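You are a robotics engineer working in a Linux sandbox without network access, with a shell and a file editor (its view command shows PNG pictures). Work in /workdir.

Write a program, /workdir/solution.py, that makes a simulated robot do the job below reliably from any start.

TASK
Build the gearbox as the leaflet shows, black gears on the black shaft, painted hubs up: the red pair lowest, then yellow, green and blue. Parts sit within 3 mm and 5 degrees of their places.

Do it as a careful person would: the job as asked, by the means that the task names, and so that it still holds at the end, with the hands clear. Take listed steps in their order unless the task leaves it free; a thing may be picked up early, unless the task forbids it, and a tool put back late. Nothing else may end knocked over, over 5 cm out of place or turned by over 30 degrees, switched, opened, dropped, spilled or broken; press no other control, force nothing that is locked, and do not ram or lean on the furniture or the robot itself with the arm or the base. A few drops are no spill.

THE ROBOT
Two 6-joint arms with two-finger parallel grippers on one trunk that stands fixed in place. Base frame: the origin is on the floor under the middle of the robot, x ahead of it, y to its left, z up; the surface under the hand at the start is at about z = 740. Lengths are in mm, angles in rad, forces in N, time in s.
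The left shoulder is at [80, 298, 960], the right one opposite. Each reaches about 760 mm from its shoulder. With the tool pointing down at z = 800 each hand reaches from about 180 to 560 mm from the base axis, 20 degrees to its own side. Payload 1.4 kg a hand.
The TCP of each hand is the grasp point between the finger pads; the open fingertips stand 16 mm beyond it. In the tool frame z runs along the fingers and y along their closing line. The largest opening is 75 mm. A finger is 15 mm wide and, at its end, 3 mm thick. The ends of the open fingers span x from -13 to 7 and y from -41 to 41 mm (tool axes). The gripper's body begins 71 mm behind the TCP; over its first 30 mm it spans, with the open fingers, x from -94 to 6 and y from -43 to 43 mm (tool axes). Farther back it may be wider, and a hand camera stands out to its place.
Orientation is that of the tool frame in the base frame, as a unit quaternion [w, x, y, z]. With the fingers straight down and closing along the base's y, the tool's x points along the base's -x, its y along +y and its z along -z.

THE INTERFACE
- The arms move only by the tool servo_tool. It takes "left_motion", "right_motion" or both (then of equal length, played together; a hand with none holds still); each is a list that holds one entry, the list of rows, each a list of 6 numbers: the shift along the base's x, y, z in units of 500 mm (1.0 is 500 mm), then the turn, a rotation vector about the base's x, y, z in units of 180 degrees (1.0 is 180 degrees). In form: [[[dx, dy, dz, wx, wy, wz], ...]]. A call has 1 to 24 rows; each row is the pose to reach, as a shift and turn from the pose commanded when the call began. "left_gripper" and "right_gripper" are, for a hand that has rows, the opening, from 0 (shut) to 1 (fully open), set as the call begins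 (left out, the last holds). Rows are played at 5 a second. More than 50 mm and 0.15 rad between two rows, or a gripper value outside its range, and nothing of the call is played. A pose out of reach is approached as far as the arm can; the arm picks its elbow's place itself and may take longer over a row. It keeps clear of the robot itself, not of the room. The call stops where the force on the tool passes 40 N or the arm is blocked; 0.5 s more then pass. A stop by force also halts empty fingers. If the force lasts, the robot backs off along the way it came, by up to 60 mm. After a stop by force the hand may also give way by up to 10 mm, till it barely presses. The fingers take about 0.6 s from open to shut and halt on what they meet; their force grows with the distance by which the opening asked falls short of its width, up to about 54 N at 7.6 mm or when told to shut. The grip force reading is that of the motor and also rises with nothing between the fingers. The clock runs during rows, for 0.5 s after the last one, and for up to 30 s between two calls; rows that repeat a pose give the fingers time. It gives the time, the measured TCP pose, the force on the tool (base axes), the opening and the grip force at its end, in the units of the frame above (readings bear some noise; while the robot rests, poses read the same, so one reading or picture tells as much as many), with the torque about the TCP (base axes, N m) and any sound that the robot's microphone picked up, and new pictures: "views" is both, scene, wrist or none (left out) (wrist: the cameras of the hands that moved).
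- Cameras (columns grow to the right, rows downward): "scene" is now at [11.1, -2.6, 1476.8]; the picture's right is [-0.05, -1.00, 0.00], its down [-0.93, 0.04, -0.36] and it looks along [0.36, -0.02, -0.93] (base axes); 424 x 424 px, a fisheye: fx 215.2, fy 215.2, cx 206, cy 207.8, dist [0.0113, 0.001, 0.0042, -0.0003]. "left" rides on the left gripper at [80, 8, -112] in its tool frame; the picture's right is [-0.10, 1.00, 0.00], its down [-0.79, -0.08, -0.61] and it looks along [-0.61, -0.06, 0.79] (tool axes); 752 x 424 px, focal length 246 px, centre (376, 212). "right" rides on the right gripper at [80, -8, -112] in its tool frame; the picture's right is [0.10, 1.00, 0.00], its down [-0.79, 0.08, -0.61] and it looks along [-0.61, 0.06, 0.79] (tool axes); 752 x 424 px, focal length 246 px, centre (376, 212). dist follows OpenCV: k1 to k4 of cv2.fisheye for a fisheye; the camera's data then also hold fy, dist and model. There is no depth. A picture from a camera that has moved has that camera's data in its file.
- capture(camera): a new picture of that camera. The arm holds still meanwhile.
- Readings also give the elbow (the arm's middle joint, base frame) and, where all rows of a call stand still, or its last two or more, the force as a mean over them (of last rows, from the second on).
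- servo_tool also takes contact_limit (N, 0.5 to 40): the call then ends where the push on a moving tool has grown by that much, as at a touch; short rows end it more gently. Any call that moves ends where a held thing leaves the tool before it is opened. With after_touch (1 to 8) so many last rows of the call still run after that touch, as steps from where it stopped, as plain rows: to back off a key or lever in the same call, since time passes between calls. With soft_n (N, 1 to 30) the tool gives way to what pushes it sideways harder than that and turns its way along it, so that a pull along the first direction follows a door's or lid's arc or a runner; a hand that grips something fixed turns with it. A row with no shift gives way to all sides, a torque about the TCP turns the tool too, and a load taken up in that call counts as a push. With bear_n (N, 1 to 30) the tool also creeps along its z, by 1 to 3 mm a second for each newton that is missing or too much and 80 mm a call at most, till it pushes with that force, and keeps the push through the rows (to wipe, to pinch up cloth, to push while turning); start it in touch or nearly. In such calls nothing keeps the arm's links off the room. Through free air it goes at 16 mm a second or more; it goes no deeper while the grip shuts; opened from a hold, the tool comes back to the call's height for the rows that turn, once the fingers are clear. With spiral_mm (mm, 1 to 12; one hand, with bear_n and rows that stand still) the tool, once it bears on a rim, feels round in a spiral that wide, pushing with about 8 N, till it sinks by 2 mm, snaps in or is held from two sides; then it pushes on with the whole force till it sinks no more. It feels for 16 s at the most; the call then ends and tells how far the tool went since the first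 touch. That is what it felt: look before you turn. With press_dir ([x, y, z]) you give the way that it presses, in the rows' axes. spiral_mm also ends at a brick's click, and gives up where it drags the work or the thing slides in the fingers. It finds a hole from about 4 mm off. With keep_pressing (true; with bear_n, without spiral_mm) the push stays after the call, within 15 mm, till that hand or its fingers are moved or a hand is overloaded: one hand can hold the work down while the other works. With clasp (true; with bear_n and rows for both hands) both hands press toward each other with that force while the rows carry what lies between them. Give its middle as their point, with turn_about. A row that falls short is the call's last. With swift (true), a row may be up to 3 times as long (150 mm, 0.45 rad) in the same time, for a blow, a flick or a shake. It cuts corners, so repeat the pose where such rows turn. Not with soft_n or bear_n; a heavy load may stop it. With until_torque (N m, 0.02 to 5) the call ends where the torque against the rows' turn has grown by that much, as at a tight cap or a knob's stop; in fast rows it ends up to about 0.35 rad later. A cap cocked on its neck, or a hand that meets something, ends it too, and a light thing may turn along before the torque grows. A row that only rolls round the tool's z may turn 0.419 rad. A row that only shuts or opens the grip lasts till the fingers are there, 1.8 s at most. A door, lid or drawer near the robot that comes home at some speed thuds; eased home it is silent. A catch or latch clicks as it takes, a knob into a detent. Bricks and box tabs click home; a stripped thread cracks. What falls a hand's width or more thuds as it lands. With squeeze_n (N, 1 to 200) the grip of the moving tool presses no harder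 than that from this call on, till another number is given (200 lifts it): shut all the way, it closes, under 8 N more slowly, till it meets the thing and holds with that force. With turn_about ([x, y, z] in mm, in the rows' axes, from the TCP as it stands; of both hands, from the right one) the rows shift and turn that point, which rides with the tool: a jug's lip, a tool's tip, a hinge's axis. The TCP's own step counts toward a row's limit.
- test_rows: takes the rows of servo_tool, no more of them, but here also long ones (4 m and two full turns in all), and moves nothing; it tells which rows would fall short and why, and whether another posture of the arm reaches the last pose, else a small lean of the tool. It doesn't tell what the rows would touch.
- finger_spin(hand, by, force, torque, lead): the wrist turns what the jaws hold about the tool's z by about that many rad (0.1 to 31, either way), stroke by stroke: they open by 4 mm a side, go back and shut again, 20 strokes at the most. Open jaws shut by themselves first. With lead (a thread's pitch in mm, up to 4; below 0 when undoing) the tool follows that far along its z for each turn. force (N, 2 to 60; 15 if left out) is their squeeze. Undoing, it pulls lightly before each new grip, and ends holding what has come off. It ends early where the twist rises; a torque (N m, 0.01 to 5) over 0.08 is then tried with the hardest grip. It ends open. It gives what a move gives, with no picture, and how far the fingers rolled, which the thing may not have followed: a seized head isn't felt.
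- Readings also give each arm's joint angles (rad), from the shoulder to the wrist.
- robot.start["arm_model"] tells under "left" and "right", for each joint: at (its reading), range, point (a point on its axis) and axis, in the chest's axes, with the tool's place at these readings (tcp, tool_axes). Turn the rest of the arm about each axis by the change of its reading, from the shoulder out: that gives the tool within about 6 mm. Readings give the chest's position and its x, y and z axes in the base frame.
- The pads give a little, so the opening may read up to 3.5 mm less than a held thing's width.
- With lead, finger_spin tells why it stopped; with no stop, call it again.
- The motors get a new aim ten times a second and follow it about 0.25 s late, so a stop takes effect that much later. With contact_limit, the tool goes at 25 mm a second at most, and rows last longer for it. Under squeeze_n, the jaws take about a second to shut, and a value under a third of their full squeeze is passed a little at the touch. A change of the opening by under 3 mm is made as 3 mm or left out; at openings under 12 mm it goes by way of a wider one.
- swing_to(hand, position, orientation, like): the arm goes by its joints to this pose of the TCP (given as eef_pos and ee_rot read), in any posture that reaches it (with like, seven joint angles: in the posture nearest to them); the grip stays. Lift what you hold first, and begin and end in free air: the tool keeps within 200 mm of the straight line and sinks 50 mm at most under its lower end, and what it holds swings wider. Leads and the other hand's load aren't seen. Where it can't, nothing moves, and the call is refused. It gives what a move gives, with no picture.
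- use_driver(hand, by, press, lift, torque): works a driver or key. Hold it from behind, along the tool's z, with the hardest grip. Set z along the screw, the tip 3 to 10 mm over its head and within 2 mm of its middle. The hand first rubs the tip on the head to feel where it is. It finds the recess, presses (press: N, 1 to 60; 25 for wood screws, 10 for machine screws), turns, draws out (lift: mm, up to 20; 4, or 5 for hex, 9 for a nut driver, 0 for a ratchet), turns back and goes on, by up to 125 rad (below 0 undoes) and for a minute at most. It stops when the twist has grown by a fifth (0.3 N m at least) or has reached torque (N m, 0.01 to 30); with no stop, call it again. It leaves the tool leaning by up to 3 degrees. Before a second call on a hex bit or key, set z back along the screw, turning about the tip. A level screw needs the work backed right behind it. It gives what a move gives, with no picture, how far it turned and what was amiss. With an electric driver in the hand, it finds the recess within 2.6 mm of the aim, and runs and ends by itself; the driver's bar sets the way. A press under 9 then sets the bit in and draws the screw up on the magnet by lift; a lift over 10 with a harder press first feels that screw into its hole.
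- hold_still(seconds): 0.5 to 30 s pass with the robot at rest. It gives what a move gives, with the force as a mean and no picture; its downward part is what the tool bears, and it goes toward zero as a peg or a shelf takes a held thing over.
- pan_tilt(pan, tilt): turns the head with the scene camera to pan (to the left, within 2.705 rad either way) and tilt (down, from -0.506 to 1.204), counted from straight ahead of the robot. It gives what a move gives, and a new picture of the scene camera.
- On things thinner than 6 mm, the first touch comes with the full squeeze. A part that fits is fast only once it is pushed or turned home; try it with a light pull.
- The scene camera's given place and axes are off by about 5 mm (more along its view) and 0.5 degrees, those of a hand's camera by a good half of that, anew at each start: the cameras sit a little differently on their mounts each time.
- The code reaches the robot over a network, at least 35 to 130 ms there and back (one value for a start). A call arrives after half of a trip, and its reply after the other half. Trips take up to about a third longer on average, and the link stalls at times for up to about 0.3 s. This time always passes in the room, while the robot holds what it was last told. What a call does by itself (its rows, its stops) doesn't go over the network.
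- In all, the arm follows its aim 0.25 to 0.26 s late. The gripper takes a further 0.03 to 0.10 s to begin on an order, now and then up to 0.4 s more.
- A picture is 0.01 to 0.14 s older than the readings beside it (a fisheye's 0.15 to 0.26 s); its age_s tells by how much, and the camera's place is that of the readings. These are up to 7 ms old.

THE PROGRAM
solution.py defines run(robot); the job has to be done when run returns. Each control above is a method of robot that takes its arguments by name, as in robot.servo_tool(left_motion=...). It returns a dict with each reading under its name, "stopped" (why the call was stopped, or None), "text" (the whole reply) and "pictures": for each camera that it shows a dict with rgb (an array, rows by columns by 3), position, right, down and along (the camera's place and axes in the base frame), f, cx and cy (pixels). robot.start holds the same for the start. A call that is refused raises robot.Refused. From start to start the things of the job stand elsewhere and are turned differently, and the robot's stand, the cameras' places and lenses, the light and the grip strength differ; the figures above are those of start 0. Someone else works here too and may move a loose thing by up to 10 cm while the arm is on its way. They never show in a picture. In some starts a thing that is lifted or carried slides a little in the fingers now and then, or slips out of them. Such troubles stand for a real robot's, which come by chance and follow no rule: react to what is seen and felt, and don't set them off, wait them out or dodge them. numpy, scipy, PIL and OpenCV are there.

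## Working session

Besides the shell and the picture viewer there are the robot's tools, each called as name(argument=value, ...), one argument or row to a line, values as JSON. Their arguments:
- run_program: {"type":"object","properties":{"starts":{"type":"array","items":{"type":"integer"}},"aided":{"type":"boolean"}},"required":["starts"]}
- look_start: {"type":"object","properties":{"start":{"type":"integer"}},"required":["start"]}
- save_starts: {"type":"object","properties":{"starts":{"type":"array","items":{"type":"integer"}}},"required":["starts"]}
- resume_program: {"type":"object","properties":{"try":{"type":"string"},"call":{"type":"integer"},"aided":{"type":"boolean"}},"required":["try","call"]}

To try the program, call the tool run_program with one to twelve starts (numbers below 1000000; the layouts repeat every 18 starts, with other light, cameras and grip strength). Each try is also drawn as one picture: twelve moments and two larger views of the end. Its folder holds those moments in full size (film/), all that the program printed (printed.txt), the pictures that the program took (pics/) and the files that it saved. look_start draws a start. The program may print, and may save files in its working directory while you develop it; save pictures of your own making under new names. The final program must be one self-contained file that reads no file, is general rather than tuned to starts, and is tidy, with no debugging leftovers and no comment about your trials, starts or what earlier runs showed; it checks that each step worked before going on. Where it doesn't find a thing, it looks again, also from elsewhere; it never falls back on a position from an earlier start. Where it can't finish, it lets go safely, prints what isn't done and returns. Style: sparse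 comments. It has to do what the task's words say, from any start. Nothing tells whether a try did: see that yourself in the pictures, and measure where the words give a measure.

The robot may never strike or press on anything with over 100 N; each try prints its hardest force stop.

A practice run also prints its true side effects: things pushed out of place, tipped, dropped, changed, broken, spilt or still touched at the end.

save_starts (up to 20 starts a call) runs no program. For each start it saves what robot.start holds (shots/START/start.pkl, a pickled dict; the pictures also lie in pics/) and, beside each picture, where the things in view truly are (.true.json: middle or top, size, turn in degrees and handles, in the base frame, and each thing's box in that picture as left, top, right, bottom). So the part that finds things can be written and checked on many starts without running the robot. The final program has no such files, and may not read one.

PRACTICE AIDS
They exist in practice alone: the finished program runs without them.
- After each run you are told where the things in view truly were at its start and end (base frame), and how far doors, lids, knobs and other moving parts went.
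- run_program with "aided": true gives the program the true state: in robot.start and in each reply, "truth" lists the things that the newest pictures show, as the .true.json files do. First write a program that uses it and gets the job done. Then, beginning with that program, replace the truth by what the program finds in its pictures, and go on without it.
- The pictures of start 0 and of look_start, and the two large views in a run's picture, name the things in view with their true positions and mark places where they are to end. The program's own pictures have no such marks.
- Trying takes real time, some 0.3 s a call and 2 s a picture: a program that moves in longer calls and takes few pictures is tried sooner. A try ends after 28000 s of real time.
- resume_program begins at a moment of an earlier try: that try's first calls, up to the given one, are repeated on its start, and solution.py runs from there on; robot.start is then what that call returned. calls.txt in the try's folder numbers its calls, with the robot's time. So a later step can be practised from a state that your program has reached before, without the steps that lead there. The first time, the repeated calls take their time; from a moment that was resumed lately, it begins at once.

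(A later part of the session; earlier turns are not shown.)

```bash
cd /workdir; ls; wc -l dev/*.py; cat dev/vision.py
```

```text
dev
old
olddev
pics
runs
shots
solution.py
start0
tmp
  196 dev/arm.py
   10 dev/dbg.py
  170 dev/detect.py
   63 dev/harness.py
  240 dev/job.py
   92 dev/kin.py
  178 dev/parts.py
   86 dev/plan.py
  311 dev/vision.py
 1346 total
import cv2
import numpy as np
from kin import *

# The board frame: origin on the board midway between the bearing seats, x away from the robot, z up.
TABLE = -14.0
BOARD = (-180.0, 150.0, 420.0)
BASE = (-66.0, 93.0, 102.0, 9.2)
SEAT_Y, SEAT_FLOOR, SEAT_TOP = 21.0, 23.5, 30.0
PILLAR_Y, PILLAR_TOP = 74.0, 89.8
BOSS_X, BOSS_TOP = 49.8, 34.2
RIM_TOP = 33.4
RIM = [(-51.5, 0), (-51.5, 40), (-48, 54), (-36, 72), (-20, 82), (0, 86), (20, 82), (37, 70), (55, 47), (72, 24), (81, 8)]
HOLDER_X, HOLDER_Y, HOLDER_TOP, PEG_Y = 105.0, 150.0, 21.0, 225.0

LIGHT = np.array([1, 1, 1]) / 3
BLUE = np.array([-0.6, 0, 0.6])
RED = np.array([0.7, -0.7, 0])
YELLOW = np.array([0.35, 0.35, -0.7])
GREEN = np.array([-0.5, 1, -0.5])
ANY = np.zeros(3)


def across(axis):
    """Two unit vectors at right angles to the axis and to each other."""
    a = unit(np.cross([0, 1, 0] if abs(axis[1]) < 0.8 else [1, 0, 0], axis))
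    return a, np.cross(axis, a)


def edges(x, tangent, outward, tint):
    """Edge samples: place, tangent, outward direction, and the colour that is stronger on the inner side."""
    return np.stack(np.broadcast_arrays(x, tangent, outward, tint), 1).astype(float)


def segment(a, b, outward, tint, n):
    a, b = np.array(a, float), np.array(b, float)
    return edges(a + (b - a) * np.linspace(0, 1, n)[:, None], unit(b - a), outward, tint)


def circle(centre, radius, tint, n=32, axis=UP):
    a, b = across(axis)
    t = np.arange(n)[:, None] * 2 * np.pi / n
    out = a * np.cos(t) + b * np.sin(t)
    return edges(centre + radius * out, np.cross(axis, out), out, tint)


def flanks(foot, axis, radius, low, high, eye, tint, n):
    """The two outlines of a cylinder as seen from the eye."""
    to = eye - foot
    to = to - axis * (to @ axis)
    c = min(radius / np.linalg.norm(to), 0.9)
    outs = [unit(to) * c + s * np.cross(axis, unit(to)) * np.sqrt(1 - c * c) for s in (1, -1)]
    return np.concatenate([segment(foot + radius * o + low * axis, foot + radius * o + high * axis, o, tint, n) for o in outs])


def hidden(x, eye, solids):
    """Which points lie behind one of the cylinders (foot, axis, radius, height)."""
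    out = np.zeros(len(x), bool)
    ray = eye - x
    length = np.linalg.norm(ray, axis=1)
    ray = ray / length[:, None]
    for foot, axis, radius, height in solids:
        d = x - foot
        dz, rz = d @ axis, ray @ axis + 1e-9
        a, b, c = 1 - rz * rz + 1e-9, np.sum(d * ray, 1) - dz * rz, np.sum(d * d, 1) - dz * dz - radius ** 2
        root = np.sqrt(np.maximum(b * b - a * c, 0))
        t0, t1 = -dz / rz, (height - dz) / rz
        near = np.maximum(np.maximum((-b - root) / a, np.minimum(t0, t1)), 1.0)
        out |= np.minimum(np.minimum((-b + root) / a, np.maximum(t0, t1)), length) > near + 0.3
    return out


def finger_edges(width):
    lines = [([-7.0, -0.24, 13], [-37.6, 1.1, -22], [-1, -1, 0], 14), ([6.1, 2.6, 14], [6.5, 5.4, -3], [0, 1, 0], 8),
             ([6.5, 5.5, -8], [7.3, 16.7, -38], [0, 1, 0], 12)]
    one = np.concatenate([segment(a, b, out, -LIGHT, n) for a, b, out, n in lines])
    one[:, 0, 1] += width / 2
    other = one.copy()
    other[:, :3, 1] *= -1
    return np.concatenate([one, other])


# Slices of a finger along the tool's z: z, back edge, front edge, thickness.
FINGER = np.array([[15.5, -4, 6.3, 2.6], [-6, -23.5, 6.6, 5.5], [-38, -53, 7.3, 17], [-47, -68, 7.3, 22], [-55, -94, 7.3, 23],
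                   [-71, -94, 7.3, 23]])


def hand_hulls(width):
    hulls = []
    for s in (1, -1):
        for a, b in zip(FINGER, FINGER[1:]):
            hulls.append([[x, s * (width / 2 + y), z] for z, back, front, thick in (a, b) for x in (back, front) for y in (0, thick)])
    hulls.append([[x, y, z] for x in (-94, 10) for y in (-48, 48) for z in (-57, -100)])
    return np.array(hulls, float)


def camera_pose(pic):
    return pose(pic['position'], Rot.from_matrix(np.array([pic['right'], pic['down'], pic['along']]).T).as_matrix())


class View:
    """A picture and the pose of its camera in the board frame."""

    def __init__(self, pic, camera):
        self.img = pic['rgb'].astype(np.float32)
        self.f, self.mid, self.dist = pic['f'], np.array([pic['cx'], pic['cy']]) - 0.5, pic.get('dist')
        self.blind, self.maps = np.zeros(self.img.shape[:2], np.uint8), None
        self.place(camera)

    def place(self, camera):
        self.eye, self.axes = camera[:3, 3], camera[:3, :3]

    def project(self, x):
        p = (x - self.eye) @ self.axes
        if self.dist is None:
            return np.clip(p[..., :2] / np.maximum(p[..., 2:], 5) * self.f + self.mid, -9e3, 9e3)
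        r = np.linalg.norm(p[..., :2], axis=-1, keepdims=True) + 1e-9
        t = np.arctan2(r, p[..., 2:])
        return p[..., :2] / r * t * np.polyval([*self.dist[::-1], 1], t * t) * self.f + self.mid

    def rays(self, uv):
        d = (uv - self.mid) / self.f
        return np.concatenate([d, np.ones_like(d[..., :1])], -1) @ self.axes.T

    def sample(self, img, uv):
        flat = np.asarray(uv, np.float32).reshape(-1, 2)
        n = len(flat)
        flat = np.concatenate([flat, np.zeros((1024 - n % 1024, 2), np.float32)]).reshape(-1, 1024, 2)
        got = cv2.remap(img, flat, None, cv2.INTER_LINEAR)
        return got.reshape(-1, *img.shape[2:])[:n].reshape(*np.shape(uv)[:-1], *img.shape[2:])

    def inside(self, x, margin=3):
        uv = self.project(x)
        return np.all((uv > margin) & (uv < np.array(self.blind.shape[::-1]) - 1 - margin), -1)

    def shows(self, x):
        return self.inside(x) & (self.sample(self.blind, self.project(x)) == 0)

    def outline(self, hulls, grow=0):
        """The pixels that convex bodies, each given by its points, cover."""
        mask = np.zeros_like(self.blind)
        for hull in hulls:
            if len(hull) and ((hull - self.eye) @ self.axes[:, 2]).max() > 10:
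                cv2.fillConvexPoly(mask, cv2.convexHull(np.rint(self.project(hull)).astype(np.int32)), 255)
        return cv2.dilate(mask, cv2.getStructuringElement(cv2.MORPH_ELLIPSE, (2 * grow + 1,) * 2))

    def normals(self, e):
        uv = self.project(e[:, 0])
        t = self.project(e[:, 0] + 0.1 * e[:, 1]) - uv
        t /= np.linalg.norm(t, axis=1, keepdims=True) + 1e-12
        n = t[:, ::-1] * [1, -1]
        return uv, t, n * np.sign(np.sum(n * (self.project(e[:, 0] + 0.1 * e[:, 2]) - uv), 1, keepdims=True))

    @staticmethod
    def contrast(step, tint):
        """How well colour steps (inner less outer side) agree with the edges' tints."""
        return np.where(tint.any(-1), np.sum(step * tint, -1), np.linalg.norm(step, axis=-1) / 1.7)

    def match(self, e, reach):
        """For each sample the nearest fitting edge in the picture: found, pixel, normal."""
        uv, t, n = self.normals(e)
        s = np.arange(-reach - 1, reach + 1.01, 0.5)
        line = uv[:, None] + s[:, None] * n[:, None]
        profile = sum(self.sample(self.img, line + k * t[:, None]) for k in (-1, 0, 1)) / 3
        g = self.contrast(profile[:, :-2] - profile[:, 2:], e[:, None, 3])
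        s, mid = s[2:-2], g[:, 1:-1]
        peak = (mid >= g[:, :-2]) & (mid >= g[:, 2:]) & (mid > 3.5)
        k = np.argmax(peak * np.sqrt(np.abs(mid)) * np.exp(-0.5 * (s / reach) ** 2), 1)
        i = np.arange(len(e))
        a, b, c = g[i, k], g[i, k + 1], g[i, k + 2]
        found = peak[i, k]
        return found, uv + (found * (s[k] + 0.25 * (a - c) / np.minimum(a - 2 * b + c, -1e-6)))[:, None] * n, n


def fit_edges(state, x, prior, reaches):
    """Fits parameters x with prior information matrix `prior` about zero.

    state(x) sets the model up and gives (view, edge samples, usable) triples.
    Returns x, the pictures' information matrix and the share of samples that lie on an edge.
    """
    x = np.array(x, float)
    info, share = np.zeros((len(x), len(x))), 0.0
    for reach in reaches:
        found, total = [], 0
        for view, e, usable in state(x):
            usable = usable()
            ok, uv, n = view.match(e, reach)
            found.append((ok & usable, uv, n))
            total += usable.sum()

        def misfit(y):
            return np.concatenate([np.sum((view.project(e[:, 0]) - uv) * n, 1)[ok] for (view, e, _), (ok, uv, n) in zip(state(y), found)])

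        r = misfit(x)
        if len(r) < 6:
            return x, np.zeros_like(info), 0.0
        jac = np.array([misfit(x + 1e-4 * d) - r for d in np.eye(len(x))]).T / 1e-4
        step = np.zeros(len(x))
        for scale in np.maximum(0.35, reach * np.array([0.6, 0.4, 0.3, 0.2, 0.2])):
            w = 1 / (1 + ((r + jac @ step) / scale) ** 2) ** 2 / (2 * scale) ** 2
            info = jac.T @ (jac * w[:, None])
            step = -np.linalg.solve(info + prior, jac.T @ (w * r) + prior @ x)
        x += step
        share = np.sum(np.abs(r + jac @ step) < 0.7) / total
    state(x)
    return x, info, share


def rectangle_edges(x0, x1, y, low, high, eye, tint, trim, step):
    out = []
    for a, b, o in (([x0, -y], [x0, y], [-1, 0]), ([x1, -y], [x1, y], [1, 0]), ([x0, y], [x1, y], [0, 1]), ([x0, -y], [x1, -y], [0, -1])):
        d = unit(np.subtract(b, a)) * trim
        facing = (eye[:2] - a) @ o / (eye[2] - high) * (high - low)
        levels = [(low, tint), (high, LIGHT)] if facing > 3 else [(low if facing > 0 else high, tint)]
        for z, t in levels:
            out.append(segment([*(a + d), z], [*(b - d), z], [*o, 0], t, int(np.linalg.norm(np.subtract(b, a)) / step)))
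    return np.concatenate(out)


def board_edges(eye):
    out = [rectangle_edges(*BOARD, TABLE, 0, eye, RED, 4, 7), rectangle_edges(*BASE[:3], 0, BASE[3], eye, BLUE, 9, 4),
           circle([BOSS_X, 0, BOSS_TOP], 12, LIGHT, 20), circle([BOSS_X, 0, BOSS_TOP], 3.9, -LIGHT, 10),
           segment([-53.55, -36, RIM_TOP], [-53.55, 36, RIM_TOP], [-1, 0, 0], LIGHT, 16),
           segment([-49.2, -36, RIM_TOP], [-49.2, 36, RIM_TOP], [1, 0, 0], LIGHT, 16)]
    for s in (1, -1):
        seat = circle([0, s * SEAT_Y, SEAT_TOP + 0.2], 23.4, LIGHT, 40)
        out += [seat[s * seat[:, 0, 1] > 2], circle([0, s * PILLAR_Y, PILLAR_TOP], 10.95, LIGHT, 24),
                circle([0, s * PILLAR_Y, PILLAR_TOP], 3.9, -LIGHT, 12), circle([0, s * SEAT_Y, SEAT_TOP - 0.2], 17.8, -LIGHT, 30),
                circle([0, s * SEAT_Y, SEAT_FLOOR], 7.3, -LIGHT, 14),
                flanks(np.array([0, s * PILLAR_Y, 0]), UP, 11, 38, PILLAR_TOP - 3, eye, ANY, 12),
                circle([HOLDER_X, s * HOLDER_Y, HOLDER_TOP], 14.1, ANY, 12),
                flanks(np.array([HOLDER_X, s * HOLDER_Y, 0]), UP, 14, 3, HOLDER_TOP - 3, eye, -LIGHT, 5)]
        for x, y in ((-52, 50), (58.1, 47.8)):
            boss = circle([x, s * y, 32.8], 7.45, LIGHT, 14)
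            out.append(boss[boss[:, 2] @ unit([x, s * y * 0.6, 0]) > 0.1])
    return np.concatenate(out)


def fixture_solids():
    """The housing, the holders and the pegs as upright cylinders."""
    rows = [(BOSS_X, 0, 11.6, BOSS_TOP - 0.4), (95, -310, 12, 20)]
    for s in (1, -1):
        rows += [(0, s * PILLAR_Y, 10.6, PILLAR_TOP - 0.4), (HOLDER_X, s * HOLDER_Y, 13.6, HOLDER_TOP - 0.4),
                 (HOLDER_X, s * PEG_Y, 9, 10), (-127, s * PEG_Y, 9, 7), (-52, s * 50, 7, 32.4), (58, s * 48, 7, 32.4)]
    return [(np.array([x, y, 0.0]), UP, r, h) for x, y, r, h in rows]


def housing_hull():
    return np.array([[x * 1.03, s * y * 1.03, z] for x, y in RIM for s in (1, -1) for z in (BASE[3], RIM_TOP)])


def behind_housing(view, x):
    """Which points of the base plate and the board the housing's wall hides."""
    return (view.sample(view.outline([housing_hull()]), view.project(x)) > 0) & (x[:, 2] < BASE[3] + 1)


def swing_onto_board(view, e, span):
    """Turns the camera to the orientation within span at which most edge samples meet an edge."""
    uv, _, n = view.normals(e)
    soft = cv2.GaussianBlur(view.img, (0, 0), 2.0)
    gx, gy = (cv2.Sobel(soft, cv2.CV_32F, *d) / 8 for d in ((1, 0), (0, 1)))
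    step = np.arange(-span, span + 1e-6, 0.012)
    rays, best = view.rays(uv) @ view.axes, (-1, None)
    for roll in step[::2]:
        turns = rotvec([[a, b, roll] for a in step for b in step])
        p = rays @ turns
        at = p[..., :2] / p[..., 2:] * view.f + view.mid
        drop = -(view.sample(gx, at) * n[:, :1] + view.sample(gy, at) * n[:, 1:])
        score = np.sum(np.tanh(view.contrast(drop, e[:, 3]) / 4) * (view.sample(view.blind, at) == 0), 1)
        best = max(best, (score.max(), turns[score.argmax()]), key=lambda b: b[0])
    view.axes = view.axes @ best[1]


def locate_camera(view, cov, solids):
    """Corrects the camera's pose by the board's edges. Returns the correction, its information and the share matched."""
    eye, axes = view.eye, view.axes
    e = board_edges(eye)
    doubt = view.f * np.sqrt(np.trace(cov[3:, 3:]) + np.trace(cov[:3, :3]) / 200 ** 2)

    def usable():
        return view.shows(e[:, 0]) & ~hidden(e[:, 0], view.eye, solids) & ~behind_housing(view, e[:, 0])

    def state(x):
        view.eye, view.axes = eye + x[:3], rotvec(x[3:]) @ axes
        return [(view, e, usable)]

    if doubt > 12:
        swing_onto_board(view, e[usable() & e[:, 3].any(1)], min(doubt / view.f, 0.132))
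    reaches = [r for r in (10, 8, 6, 5, 4) if r < 2 * doubt] + [3, 2, 1.5]
    return fit_edges(state, np.r_[0, 0, 0, logrot(view.axes @ axes.T)], np.linalg.inv(cov), reaches)


def find_board(pic):
    """The board's pose in the base frame from a picture of the head camera, and the match's quality."""
    view = View(pic, camera_pose(pic))
    cell, z = 3.0, 754.0
    xs, ys = np.arange(100, 1000, cell), np.arange(-850, 850, cell)
    top = view.sample(view.img, view.project(np.stack(np.broadcast_arrays(xs[:, None], ys, z), -1)))
    red, green, blue = np.moveaxis(top / (top.sum(-1, keepdims=True) + 30), -1, 0)
    warm, cold = np.tanh((red - green) * 25), np.clip((blue - red) * 15, 0, 1)
    gx, gy = np.meshgrid(np.arange(-70, 71) * cell, np.arange(-160, 161) * cell, indexing='ij')
    best = (-1, None, 0)
    for turn in np.radians(np.arange(-20, 21, 2.0)):
        x, y = gx * np.cos(turn) + gy * np.sin(turn), gy * np.cos(turn) - gx * np.sin(turn)
        depth = np.minimum(np.minimum(x - BOARD[0], BOARD[1] - x), BOARD[2] - abs(y))
        inner = np.minimum(np.minimum(x - BASE[0], BASE[1] - x), BASE[2] - abs(y))
        border, plate = np.sign(depth) * (abs(depth) < 24), 1.0 * (inner > 0) * (np.hypot(x, y) > 90)
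        score = sum(cv2.matchTemplate(np.float32(m), np.float32(k / abs(k).sum()), cv2.TM_CCORR) for m, k in ((warm, border), (cold, plate)))
        i, j = np.unravel_index(score.argmax(), score.shape)
        best = max(best, (score[i, j], np.array([xs[i + 70], ys[j + 160], z]), turn), key=lambda b: b[0])
    return pose(best[1], about(UP, best[2])), best[0]
```

```bash
cd /workdir; cat dev/parts.py dev/detect.py
```

```text
import numpy as np
from kin import *
from vision import *

BORE, HUB = 7.6, 10.55
# The point of the finger pads that a part's axis passes through, in the tool frame.
PAD = np.array([1.5, 0, 11.5])
PAINTS = {'red': RED, 'yellow': YELLOW, 'green': GREEN, 'blue': BLUE}
OUTLINE = {'black': -LIGHT, 'steel': ANY, 'brass': YELLOW}
STUFFS = [*OUTLINE, *PAINTS]


def patch(stuff, start, end, weight=1.0, at=(0, 0)):
    """Samples (place, normal, stuff, area) of the band between two circles (radius, z); it faces right of that way."""
    (r0, z0), (r1, z1) = start, end
    length = np.hypot(r1 - r0, z1 - z0)
    area = np.pi * (r0 + r1) * length
    k = np.arange(int(8 + np.sqrt(area)))
    t, out = (k + 0.5) / len(k), about(UP, 2.39996 * k)[:, :, 0]
    r, z = r0 + (r1 - r0) * t, z0 + (z1 - z0) * t
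    normal = (out * (z1 - z0) - UP * (r1 - r0)) / length
    return np.c_[out * r[:, None] + UP * z[:, None] + [*at, 0], normal, np.full(len(k), STUFFS.index(stuff)), weight * area * r / r.sum()]


class Round:
    """A kind of turned part: its sections (from, to, radius) along z, its surface, and where the fingers may take it."""
    spins = pose(np.zeros(3), about(UP, np.radians(np.arange(0, 360, 10))))

    def __init__(self, name, sections, stuff, grips, skin, rings=(), paint=None):
        self.name, self.sections, self.stuff, self.grips, self.rings, self.paint = name, sections, stuff, grips, rings, paint
        self.skin = np.concatenate(skin)
        self.height, self.radius = sections[-1][1], max(r for _, _, r in sections)
        self.middle = UP * self.height / 2
        low, high, _ = max(sections, key=lambda s: s[2])
        self.halo = patch(stuff, (self.radius + 4.5, 0.8 * low + 0.2 * high), (self.radius + 4.5, 0.2 * low + 0.8 * high))
        self.long = self.height > 2 * self.radius
        self.tilts = (0, 90) if self.long else (0, 25, 45, 90, 150, 180) if paint else (0, 25, 45, 90)

    def solids(self):
        return [(UP * low, UP, r, high - low) for low, high, r in self.sections]

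    def edges(self, eye):
        out = [circle(UP * z, r, tint, 36) for z, r, tint in self.rings if (eye[2] - z) * (z - self.middle[2]) > 0]
        if self.paint is None:
            for low, high, r in self.sections:
                out += [circle(UP * z, r, ANY, int(8 + 1.5 * r)) for z in (low, high)]
                if high - low > 8:
                    out.append(flanks(np.zeros(3), UP, r, low + 2, high - 2, eye, OUTLINE[self.stuff], int((high - low) / 2)))
        return np.concatenate(out or [np.zeros((0, 4, 3))])

    def grasps(self):
        """Tool poses in the part's frame, and the widths there."""
        turns = tool_rot(0, np.radians(np.arange(-180, 180, 5)))
        tools = np.concatenate([pose(UP * z - turns @ PAD, turns) for z in self.grips])
        return tools, np.full(len(tools), 2 * self.radius)


class Plate:
    """The end plate, with its bar along y and its arm along x."""
    name, stuff, paint, height, radius, long, tilts = 'end plate', 'steel', 'brass', 14.0, 87.0, False, (0, 8)
    middle, spins = UP * 5, np.eye(4)[None]
    holes = [(0, PILLAR_Y), (0, -PILLAR_Y), (BOSS_X, 0)]
    skin = np.concatenate([patch('brass', (14, 14), (BORE, 14), 2, (0, y)) for y in (-SEAT_Y, SEAT_Y)]
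                          + [patch('steel', (12, 10), (5, 10), 1, at) for at in [*holes, (0, 50), (0, -50), (26, 0)]])
    halo = np.array([[x, y, 6, np.sign(x), 0, 0, STUFFS.index('steel'), 1] for x in (-19, 19) for y in (-70, -50, 50, 70)])

    def solids(self):
        discs = [(0, y, 13, 10) for y in np.r_[-74:-30:11, 41:75:11]] + [(x, 0, 12, 10) for x in (26, 38, 50)]
        discs += [(0, y, 20, 10) for y in (-21, -7, 7, 21)] + [(0, y, 14, 14) for y in (-21, 21)]
        return [(np.array([x, y, 0.0]), UP, r, h) for x, y, r, h in discs]

    def edges(self, eye):
        out = [circle([x, y, 10], 4.25, -LIGHT, 14) for x, y in self.holes] + [segment([-20, -19, 10], [-20, 19, 10], -AHEAD, ANY, 12)]
        for s in (1, -1):
            end = circle([0, s * PILLAR_Y, 10], 13, ANY, 28)
            out += [circle([0, s * SEAT_Y, 13.4], 14, YELLOW, 32), circle([0, s * SEAT_Y, 13.4], BORE, -YELLOW, 20),
                    end[s * end[:, 2, 1] > 0], segment([23, s * 12, 10], [49, s * 12, 10], s * LEFT, ANY, 9)]
            out += [segment([x, s * 40, 10], [x, s * 73, 10], np.sign(x) * AHEAD, ANY, 11) for x in (13, -13)]
        return np.concatenate(out)

    def grasps(self):
        places = [((0, y), yaw, width) for y, width in ((-56, 26), (-45, 26), (-21, 40), (21, 40), (45, 26), (56, 26)) for yaw in (90, -90)]
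        places += [((x, 0), yaw, 24) for x in (30, 40) for yaw in (0, 180)]
        pitches = np.radians(np.arange(-30, 60, 5))
        turns = [tool_rot(np.radians(yaw), pitches) for _, yaw, _ in places]
        tools = np.concatenate([pose([*at, 7.7] - r @ PAD, r) for (at, _, _), r in zip(places, turns)])
        return tools, np.repeat([width for _, _, width in places], len(pitches)).astype(float)


def gear(stuff, paint, diameter):
    r, name = diameter / 2, f"{'black' if stuff == 'black' else 'silver'} gear with the {paint} hub"
    skin = [patch(stuff, (BORE, 0), (r, 0)), patch(stuff, (r, 0), (r, 10)), patch(stuff, (r, 10), (HUB + 1, 10)),
            patch(paint, (HUB, 13), (BORE, 13), r / 4)]
    rings = [(13, HUB, PAINTS[paint]), (13, BORE, -PAINTS[paint])]
    return Round(name, [(0, 10, r), (10, 13, HUB)], stuff, (5.5, 7.7), skin, rings, paint)


def rod(name, stuff, sections, grips):
    skin = [patch(stuff, *band) for low, high, r in sections if high - low > 8
            for band in (((0, low), (r, low)), ((r, low), (r, high)), ((r, high), (0, high)))]
    return Round(name, sections, stuff, grips, skin)


def shaft(name, stuff, length):
    return rod(name, stuff, [(0, 3.5, 4), (3.5, length - 3.5, 7.5), (length - 3.5, length, 4)], (length - 22, length - 12))


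BEARING = Round('ball bearing', [(0, 11, 17.5)], 'steel', (7.7, 9, 10.3),
                [patch('red', (10.4, 0), (14.6, 0), 2), patch('steel', (17.5, 0), (17.5, 11)), patch('red', (14.6, 11), (10.4, 11), 2)],
                [(z, r, s * RED) for z in (0, 11) for r, s in ((14.6, 1), (10.4, -1))])
MAIN_SHAFT, OUTPUT_SHAFT = shaft('black shaft', 'black', 100), shaft('silver shaft', 'steel', 94)
BLACK_GEARS = [gear('black', paint, d) for paint, d in zip(PAINTS, (25, 31, 35, 40))]
SILVER_GEARS = [gear('steel', paint, d) for paint, d in zip(PAINTS, (58, 52, 47, 43))]
WASHER = Round('thrust washer', [(0, 2, 13)], 'brass', (2.5, 4.5), [patch('brass', (BORE, 0), (13, 0)), patch('brass', (13, 2), (BORE, 2))],
               [(z, r, s * YELLOW) for z in (0, 2) for r, s in ((13, 1), (BORE, -1))])
DRUM = rod('shift drum', 'steel', [(0, 18, 4), (18, 74, 14), (74, 88, 4), (88, 91, 2)], (50, 62))
DOWEL = rod('dowel pin', 'steel', [(0, 2, 2), (2, 20, 4), (20, 22, 2)], (16.5, 18))
PLATE = Plate()


class Part:
    def __init__(self, kind, at):
        self.kind, self.at = kind, at
        self.fitted = False

    @property
    def centre(self):
        return self.at[:3, 3] + self.at[:3, :3] @ self.kind.middle

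    @property
    def tilt(self):
        return np.degrees(np.arccos(np.clip(self.at[2, 2], -1, 1)))

    def solids(self, shrink=0.3):
        return [(self.at[:3, 3] + self.at[:3, :3] @ foot + shrink * self.at[:3, 2], self.at[:3, 2], r - shrink, h - 2 * shrink)
                for foot, _, r, h in self.kind.solids()]

    def outline(self):
        """Points all over the part, in its own frame."""
        return np.concatenate([circle(foot + z * UP, r, ANY, int(6 + r))[:, 0] for foot, _, r, h in self.kind.solids()
                               for z in np.linspace(0, h, int(h / 8) + 2)])

    def posts(self):
        """The part as upright posts (x, y, radius, top)."""
        if abs(self.at[2, 2]) > 0.995:
            return np.array([[*foot[:2], r, max(foot[2], foot[2] + h * axis[2])] for foot, axis, r, h in self.solids(0)])
        x = carry(self.at, self.outline())
        return np.c_[x[:, :2], np.full(len(x), 1.5), x[:, 2]]


def moved_edges(e, m):
    out = e.copy()
    out[:, :3] = e[:, :3] @ m[:3, :3].T
    out[:, 0] += m[:3, 3]
    return out


def fit_part(part, views, spread, solids=(), reaches=(5, 3, 2, 1.5), held=False):
    """Refines a part's pose by its edges. spread is the prior covariance; returns the share of edges found."""
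    start, middle = part.at, pose(part.kind.middle)
    models = [(view, part.kind.edges(carry(inverse(start), view.eye[None])[0])) for view in views]
    models = [(view, e) for view, e in models if len(e)]

    def usable(view, e):
        seen = view.inside(e[:, 0]) if held else view.shows(e[:, 0])
        return seen & ~hidden(e[:, 0], view.eye, [*part.solids(), *solids])

    def state(x):
        part.at = nudged(start @ middle, x) @ inverse(middle)
        placed = [(view, moved_edges(e, part.at)) for view, e in models]
        return [(view, e, lambda view=view, e=e: usable(view, e)) for view, e in placed]

    return fit_edges(state, np.zeros(6), np.linalg.inv(spread), reaches)[2] if models else 0.0


def doubt(mm, degrees):
    """A pose covariance from spreads along and about the board's axes."""
    return np.diag(np.r_[np.broadcast_to(mm, 3), np.radians(np.broadcast_to(degrees, 3))] ** 2)
import cv2
import numpy as np
from kin import *
from vision import *
from parts import *

# Ranges of warmth, hue and log brightness, in a picture balanced on the wooden board.
COLOURS = [('steel', (-0.1, 0.41), (-0.08, 0.08), (-1.2, 9)), ('black', (-0.2, 0.38), (-0.1, 0.12), (-9, -0.5)),
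           ('black', (-0.3, 0.66), (-0.14, 0.3), (-9, -1.15)), ('black', (-9, 9), (-9, 9), (-9, -1.65)),
           ('red', (0.1, 9), (0.14, 9), (-0.85, 9)), ('yellow', (0.3, 9), (-9, -0.05), (-0.2, 9)),
           ('green', (-0.3, 0.25), (-9, -0.3), (-0.85, 9)), ('blue', (-9, -0.1), (0, 9), (-0.7, 9)),
           ('brass', (0.6, 9), (-0.18, -0.035), (-0.8, 0.5))]
ZONE = (-225.0, 185.0, 490.0)


def ground_level(x):
    level = np.full(x.shape[:-1], TABLE)
    for near, far, half, top in ((*BOARD, 0), BASE):
        level[(x[..., 0] > near) & (x[..., 0] < far) & (np.abs(x[..., 1]) < half)] = top
    return level


def evidence(view):
    """For each pixel and stuff, from -1 to 1, how surely it shows that stuff."""
    if view.maps is None:
        board = np.stack(np.meshgrid(np.arange(-175, 146, 8.0), np.arange(-415, 416, 8.0), 0.0), -1).reshape(-1, 3)
        wood = view.sample(view.img, view.project(board[view.shows(board) & (ground_level(board) == 0)]))
        wood = wood[wood[:, 0] > 1.25 * wood[:, 2]]
        c = view.img / np.float32(np.median(wood, 0) / [1.2, 1, 0.68] if len(wood) > 20 else 130)
        light = c.mean(-1) + np.float32(0.04)
        traits = [c @ np.float32([0.9, 0, -0.9]) / light, c @ np.float32([0.66, -1.11, 0.45]) / light, np.log(light)]
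        depth = dict.fromkeys(STUFFS, -9.0)
        for name, *ranges in COLOURS:
            inside = [np.minimum(t - low, high - t) / soft for t, (low, high), soft in zip(traits, ranges, (0.035, 0.025, 0.15))]
            depth[name] = np.maximum(depth[name], np.min(inside, 0))
        view.maps = np.stack([np.tanh(depth[name]) for name in STUFFS], -1).astype(np.float16)
    return view.maps


def solid_hull(foot, axis, radius, height):
    return np.concatenate([circle(foot + z * axis, radius, ANY, 12, axis)[:, 0] for z in (0, height)])


def part_hulls(part):
    return [solid_hull(*solid) for solid in part.solids(-1.5)]


def fixture_hulls():
    corners = np.array([[BASE[0], -BASE[2], 0], [BASE[0], BASE[2], 0], [BASE[1], BASE[2], 0], [BASE[1], -BASE[2], 0]])
    sides = [np.array([a, b, a + UP * BASE[3], b + UP * BASE[3]]) for a, b in zip(corners, np.roll(corners, 1, 0))]
    return [housing_hull(), *sides, *[solid_hull(*solid) for solid in fixture_solids() if solid[3] > 15]]


def resting(kind, x):
    """Poses of a part lowered onto the ground, from rows of x, y, heading and tilt."""
    turn = about(UP, x[:, 2]) @ about(LEFT, x[:, 3])
    m = pose(x[:, :2] @ np.eye(3)[:2] - turn @ kind.middle, turn)
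    points = carry(m, np.r_[kind.skin[:, :3], Part(kind, None).outline()])
    m[:, 2, 3] += (ground_level(points) - points[..., 2]).max(1)
    return m


class Finder:
    """Scores poses of parts by the colours in some views; pixels of things already known do not count."""

    def __init__(self, views, hulls):
        self.views, self.open = views, [view.blind == 0 for view in views]
        self.random = np.random.default_rng(0)
        for view, free in zip(views, self.open):
            table = np.array([[x, y, TABLE] for x in np.linspace(-222, 400, 30) for y in np.linspace(-560, 560, 50)])
            free &= view.outline([table[(table - view.eye) @ view.axes[:, 2] > 20]]) > 0
        self.explain(hulls)

    def explain(self, hulls):
        for view, free in zip(self.views, self.open):
            free &= view.outline(hulls, 1) == 0

    def probe(self, k, x, stuff):
        """The evidence at points x in the k-th view, and how much a square millimetre counts there."""
        view = self.views[k]
        u, v = np.moveaxis(np.rint(view.project(x)).astype(int), -1, 0)
        rows, columns = self.open[k].shape
        inside = (u >= 0) & (u < columns) & (v >= 0) & (v < rows)
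        u, v = u * inside, v * inside
        nearness = np.minimum(260 ** 2 / np.sum((x - view.eye) ** 2, -1), 1.3)
        return evidence(view)[v, u, stuff], nearness * (inside & self.open[k][v, u])

    def top_view(self, x, stuff):
        found, weight = np.array([self.probe(k, x, STUFFS.index(stuff)) for k in range(len(self.views))]).swapaxes(0, 1)
        return np.sum((found + 1) * weight, 0) / (2 * weight.sum(0) + 0.5)

    def leaflet(self):
        """The corners of the leaflet, which leans back behind the board, from its pale foot."""
        paper = self.top_view(np.stack(np.meshgrid(np.arange(100, 340, 2.0), np.arange(-500, 500, 2.0), TABLE, indexing='ij'), -1)[:, :, 0], 'steel')
        along = np.linspace(-205, 205, 24)
        marks = np.array([[x, y, 0, sign] for x, sign in ((3, 1), (-3, -1), (-8, -0.5)) for y in along]
                         + [[x, s * y, 0, sign] for s in (1, -1) for y, sign in ((206, 1), (216, -1)) for x in (3, 7)])
        x, y, turn = np.meshgrid(np.arange(165, 270, 2.0), np.arange(-200, 200, 4.0), np.radians(np.arange(-18, 19)))
        feet = pose(np.c_[x.ravel(), y.ravel(), np.full(x.size, TABLE)], about(UP, turn.ravel()))
        cells = np.clip(np.rint((carry(feet, marks[:, :3])[..., :2] - [100, -500]) / 2).astype(int), 0, np.array(paper.shape) - 1)
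        foot = feet[np.argmax(paper[cells[..., 0], cells[..., 1]] @ marks[:, 3])]
        return carry(foot, np.array([[x, y, z] for x, z in ((-3, 0), (150, 265), (190, 0)) for y in (-216, 216)], float))

    def score(self, kind, poses):
        """How well parts at these poses match, from -1 to 1, and how many full views' worth of them is seen."""
        samples, n = np.r_[kind.skin, kind.halo], len(kind.skin)
        x, normals = carry(poses, samples[:, :3]), samples[:, 3:6] @ np.swapaxes(poses[:, :3, :3], 1, 2)
        total, seen = np.zeros((2, len(poses)))
        for k, view in enumerate(self.views):
            rows = view.inside(poses[:, :3, 3], -40)
            if rows.any():
                found, weight = self.probe(k, x[rows], samples[:, 6].astype(int))
                facing = np.sum(unit(view.eye - x[rows]) * normals[rows], -1)
                body = weight[:, :n] * np.maximum(facing[:, :n], 0) * kind.skin[:, 7] / (0.25 * kind.skin[:, 7].sum())
                beside = weight[:, n:] * np.maximum(0.5 - np.abs(facing[:, n:]), 0)
                spill = np.sum(np.maximum(found[:, n:], 0) * beside, 1) / (beside.sum(1) + 0.1)
                total[rows] += np.sum(found[:, :n] * body, 1) - 0.7 * spill * body.sum(1)
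                seen[rows] += body.sum(1)
        return total / (seen + 0.15 + 0.05 * len(self.views)), seen

    def seeds(self, kind, allowed):
        """The places where the kind's stuffs show most."""
        cell = 2.5
        grid = np.stack(np.meshgrid(np.arange(ZONE[0], ZONE[1], cell), np.arange(-ZONE[2], ZONE[2], cell), [0.0], indexing='ij'), -1)[:, :, 0]
        grid[..., 2], ok, out = ground_level(grid), allowed(grid), []
        body = [(kind.stuff, z) for z in ((kind.radius, 0.7 * kind.height) if kind.long else (min(kind.height, 8),))]
        for stuff, z in body + [(STUFFS[int(s)], 11) for s in np.unique(kind.skin[:, 6]) if STUFFS[int(s)] != kind.stuff]:
            heat = np.zeros(ok.shape)
            heat[ok] = self.top_view(grid[ok] + UP * z, stuff)
            heat = cv2.GaussianBlur(heat, (0, 0), min(0.5 * kind.radius, 7) / cell)
            peaks = np.argwhere((heat == cv2.dilate(heat, np.ones((9, 9)))) & (heat > 0.06))
            out += [grid[i, j, :2] for i, j in sorted(peaks, key=lambda p: -heat[tuple(p)])[:5]]
        return np.array(out).reshape(-1, 2)

    def search(self, kind, allowed):
        """The best resting pose of a part of this kind, and its score."""
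        seeds, tilts = self.seeds(kind, allowed), np.radians(kind.tilts)
        if not len(seeds):
            return -1.0, None
        count, reach = 50 if kind.radius < 40 else 400, 0.15 * max(kind.height, 2 * kind.radius)

        def rate(x):
            leaning = np.abs(np.sin(2 * x[:, 3])) > 1e-6
            return self.score(kind, resting(kind, x))[0] - 0.02 * leaning - 0.035 * np.abs(x[:, 3]) - 2 * ~allowed(x)

        x = np.array([[*seed, 0, tilt] for seed in seeds for tilt in tilts])
        merit = np.full(len(x), -9.0)
        for keep, scale in zip((99, 14, 8, 5, 3, 3, 2, 2), (1, 0.7, 0.5, 0.35, 0.25, 0.15, 0.1, 0.06)):
            x = x[np.argsort(-merit)[:keep]]
            spread = np.c_[np.tile([reach, reach, 4 if scale == 1 else 0.7], (len(x), 1)), 0.3 * np.abs(np.sin(2 * x[:, 3])).round(6)]
            steps = self.random.normal(size=(len(x), count // 2 if scale == 1 else count, 4)) * scale * spread[:, None]
            steps[:, 0] = 0
            tries = x[:, None] + steps
            merits = rate(tries.reshape(-1, 4)).reshape(len(x), -1)
            x, merit = tries[np.arange(len(x)), merits.argmax(1)], merits.max(1)
        return merit.max(), resting(kind, x[[merit.argmax()]])[0]

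    def find(self, kinds, allowed):
        """A part for each of these kinds that shows well enough, the surest first."""
        out, best = [], [(*self.search(kind, allowed), kind) for kind in kinds]
        while best:
            best.sort(key=lambda b: b[0] + 0.1 * np.log(b[2].skin[:, 7].sum()))
            merit, at, kind = best.pop()
            if merit > 0.05 and self.score(kind, at[None])[0][0] < merit - 0.03:
                best.append((*self.search(kind, allowed), kind))
            elif merit > 0.05:
                out.append(Part(kind, at))
                out[-1].merit = merit  # DBG
                self.explain(part_hulls(out[-1]))
        return out
```

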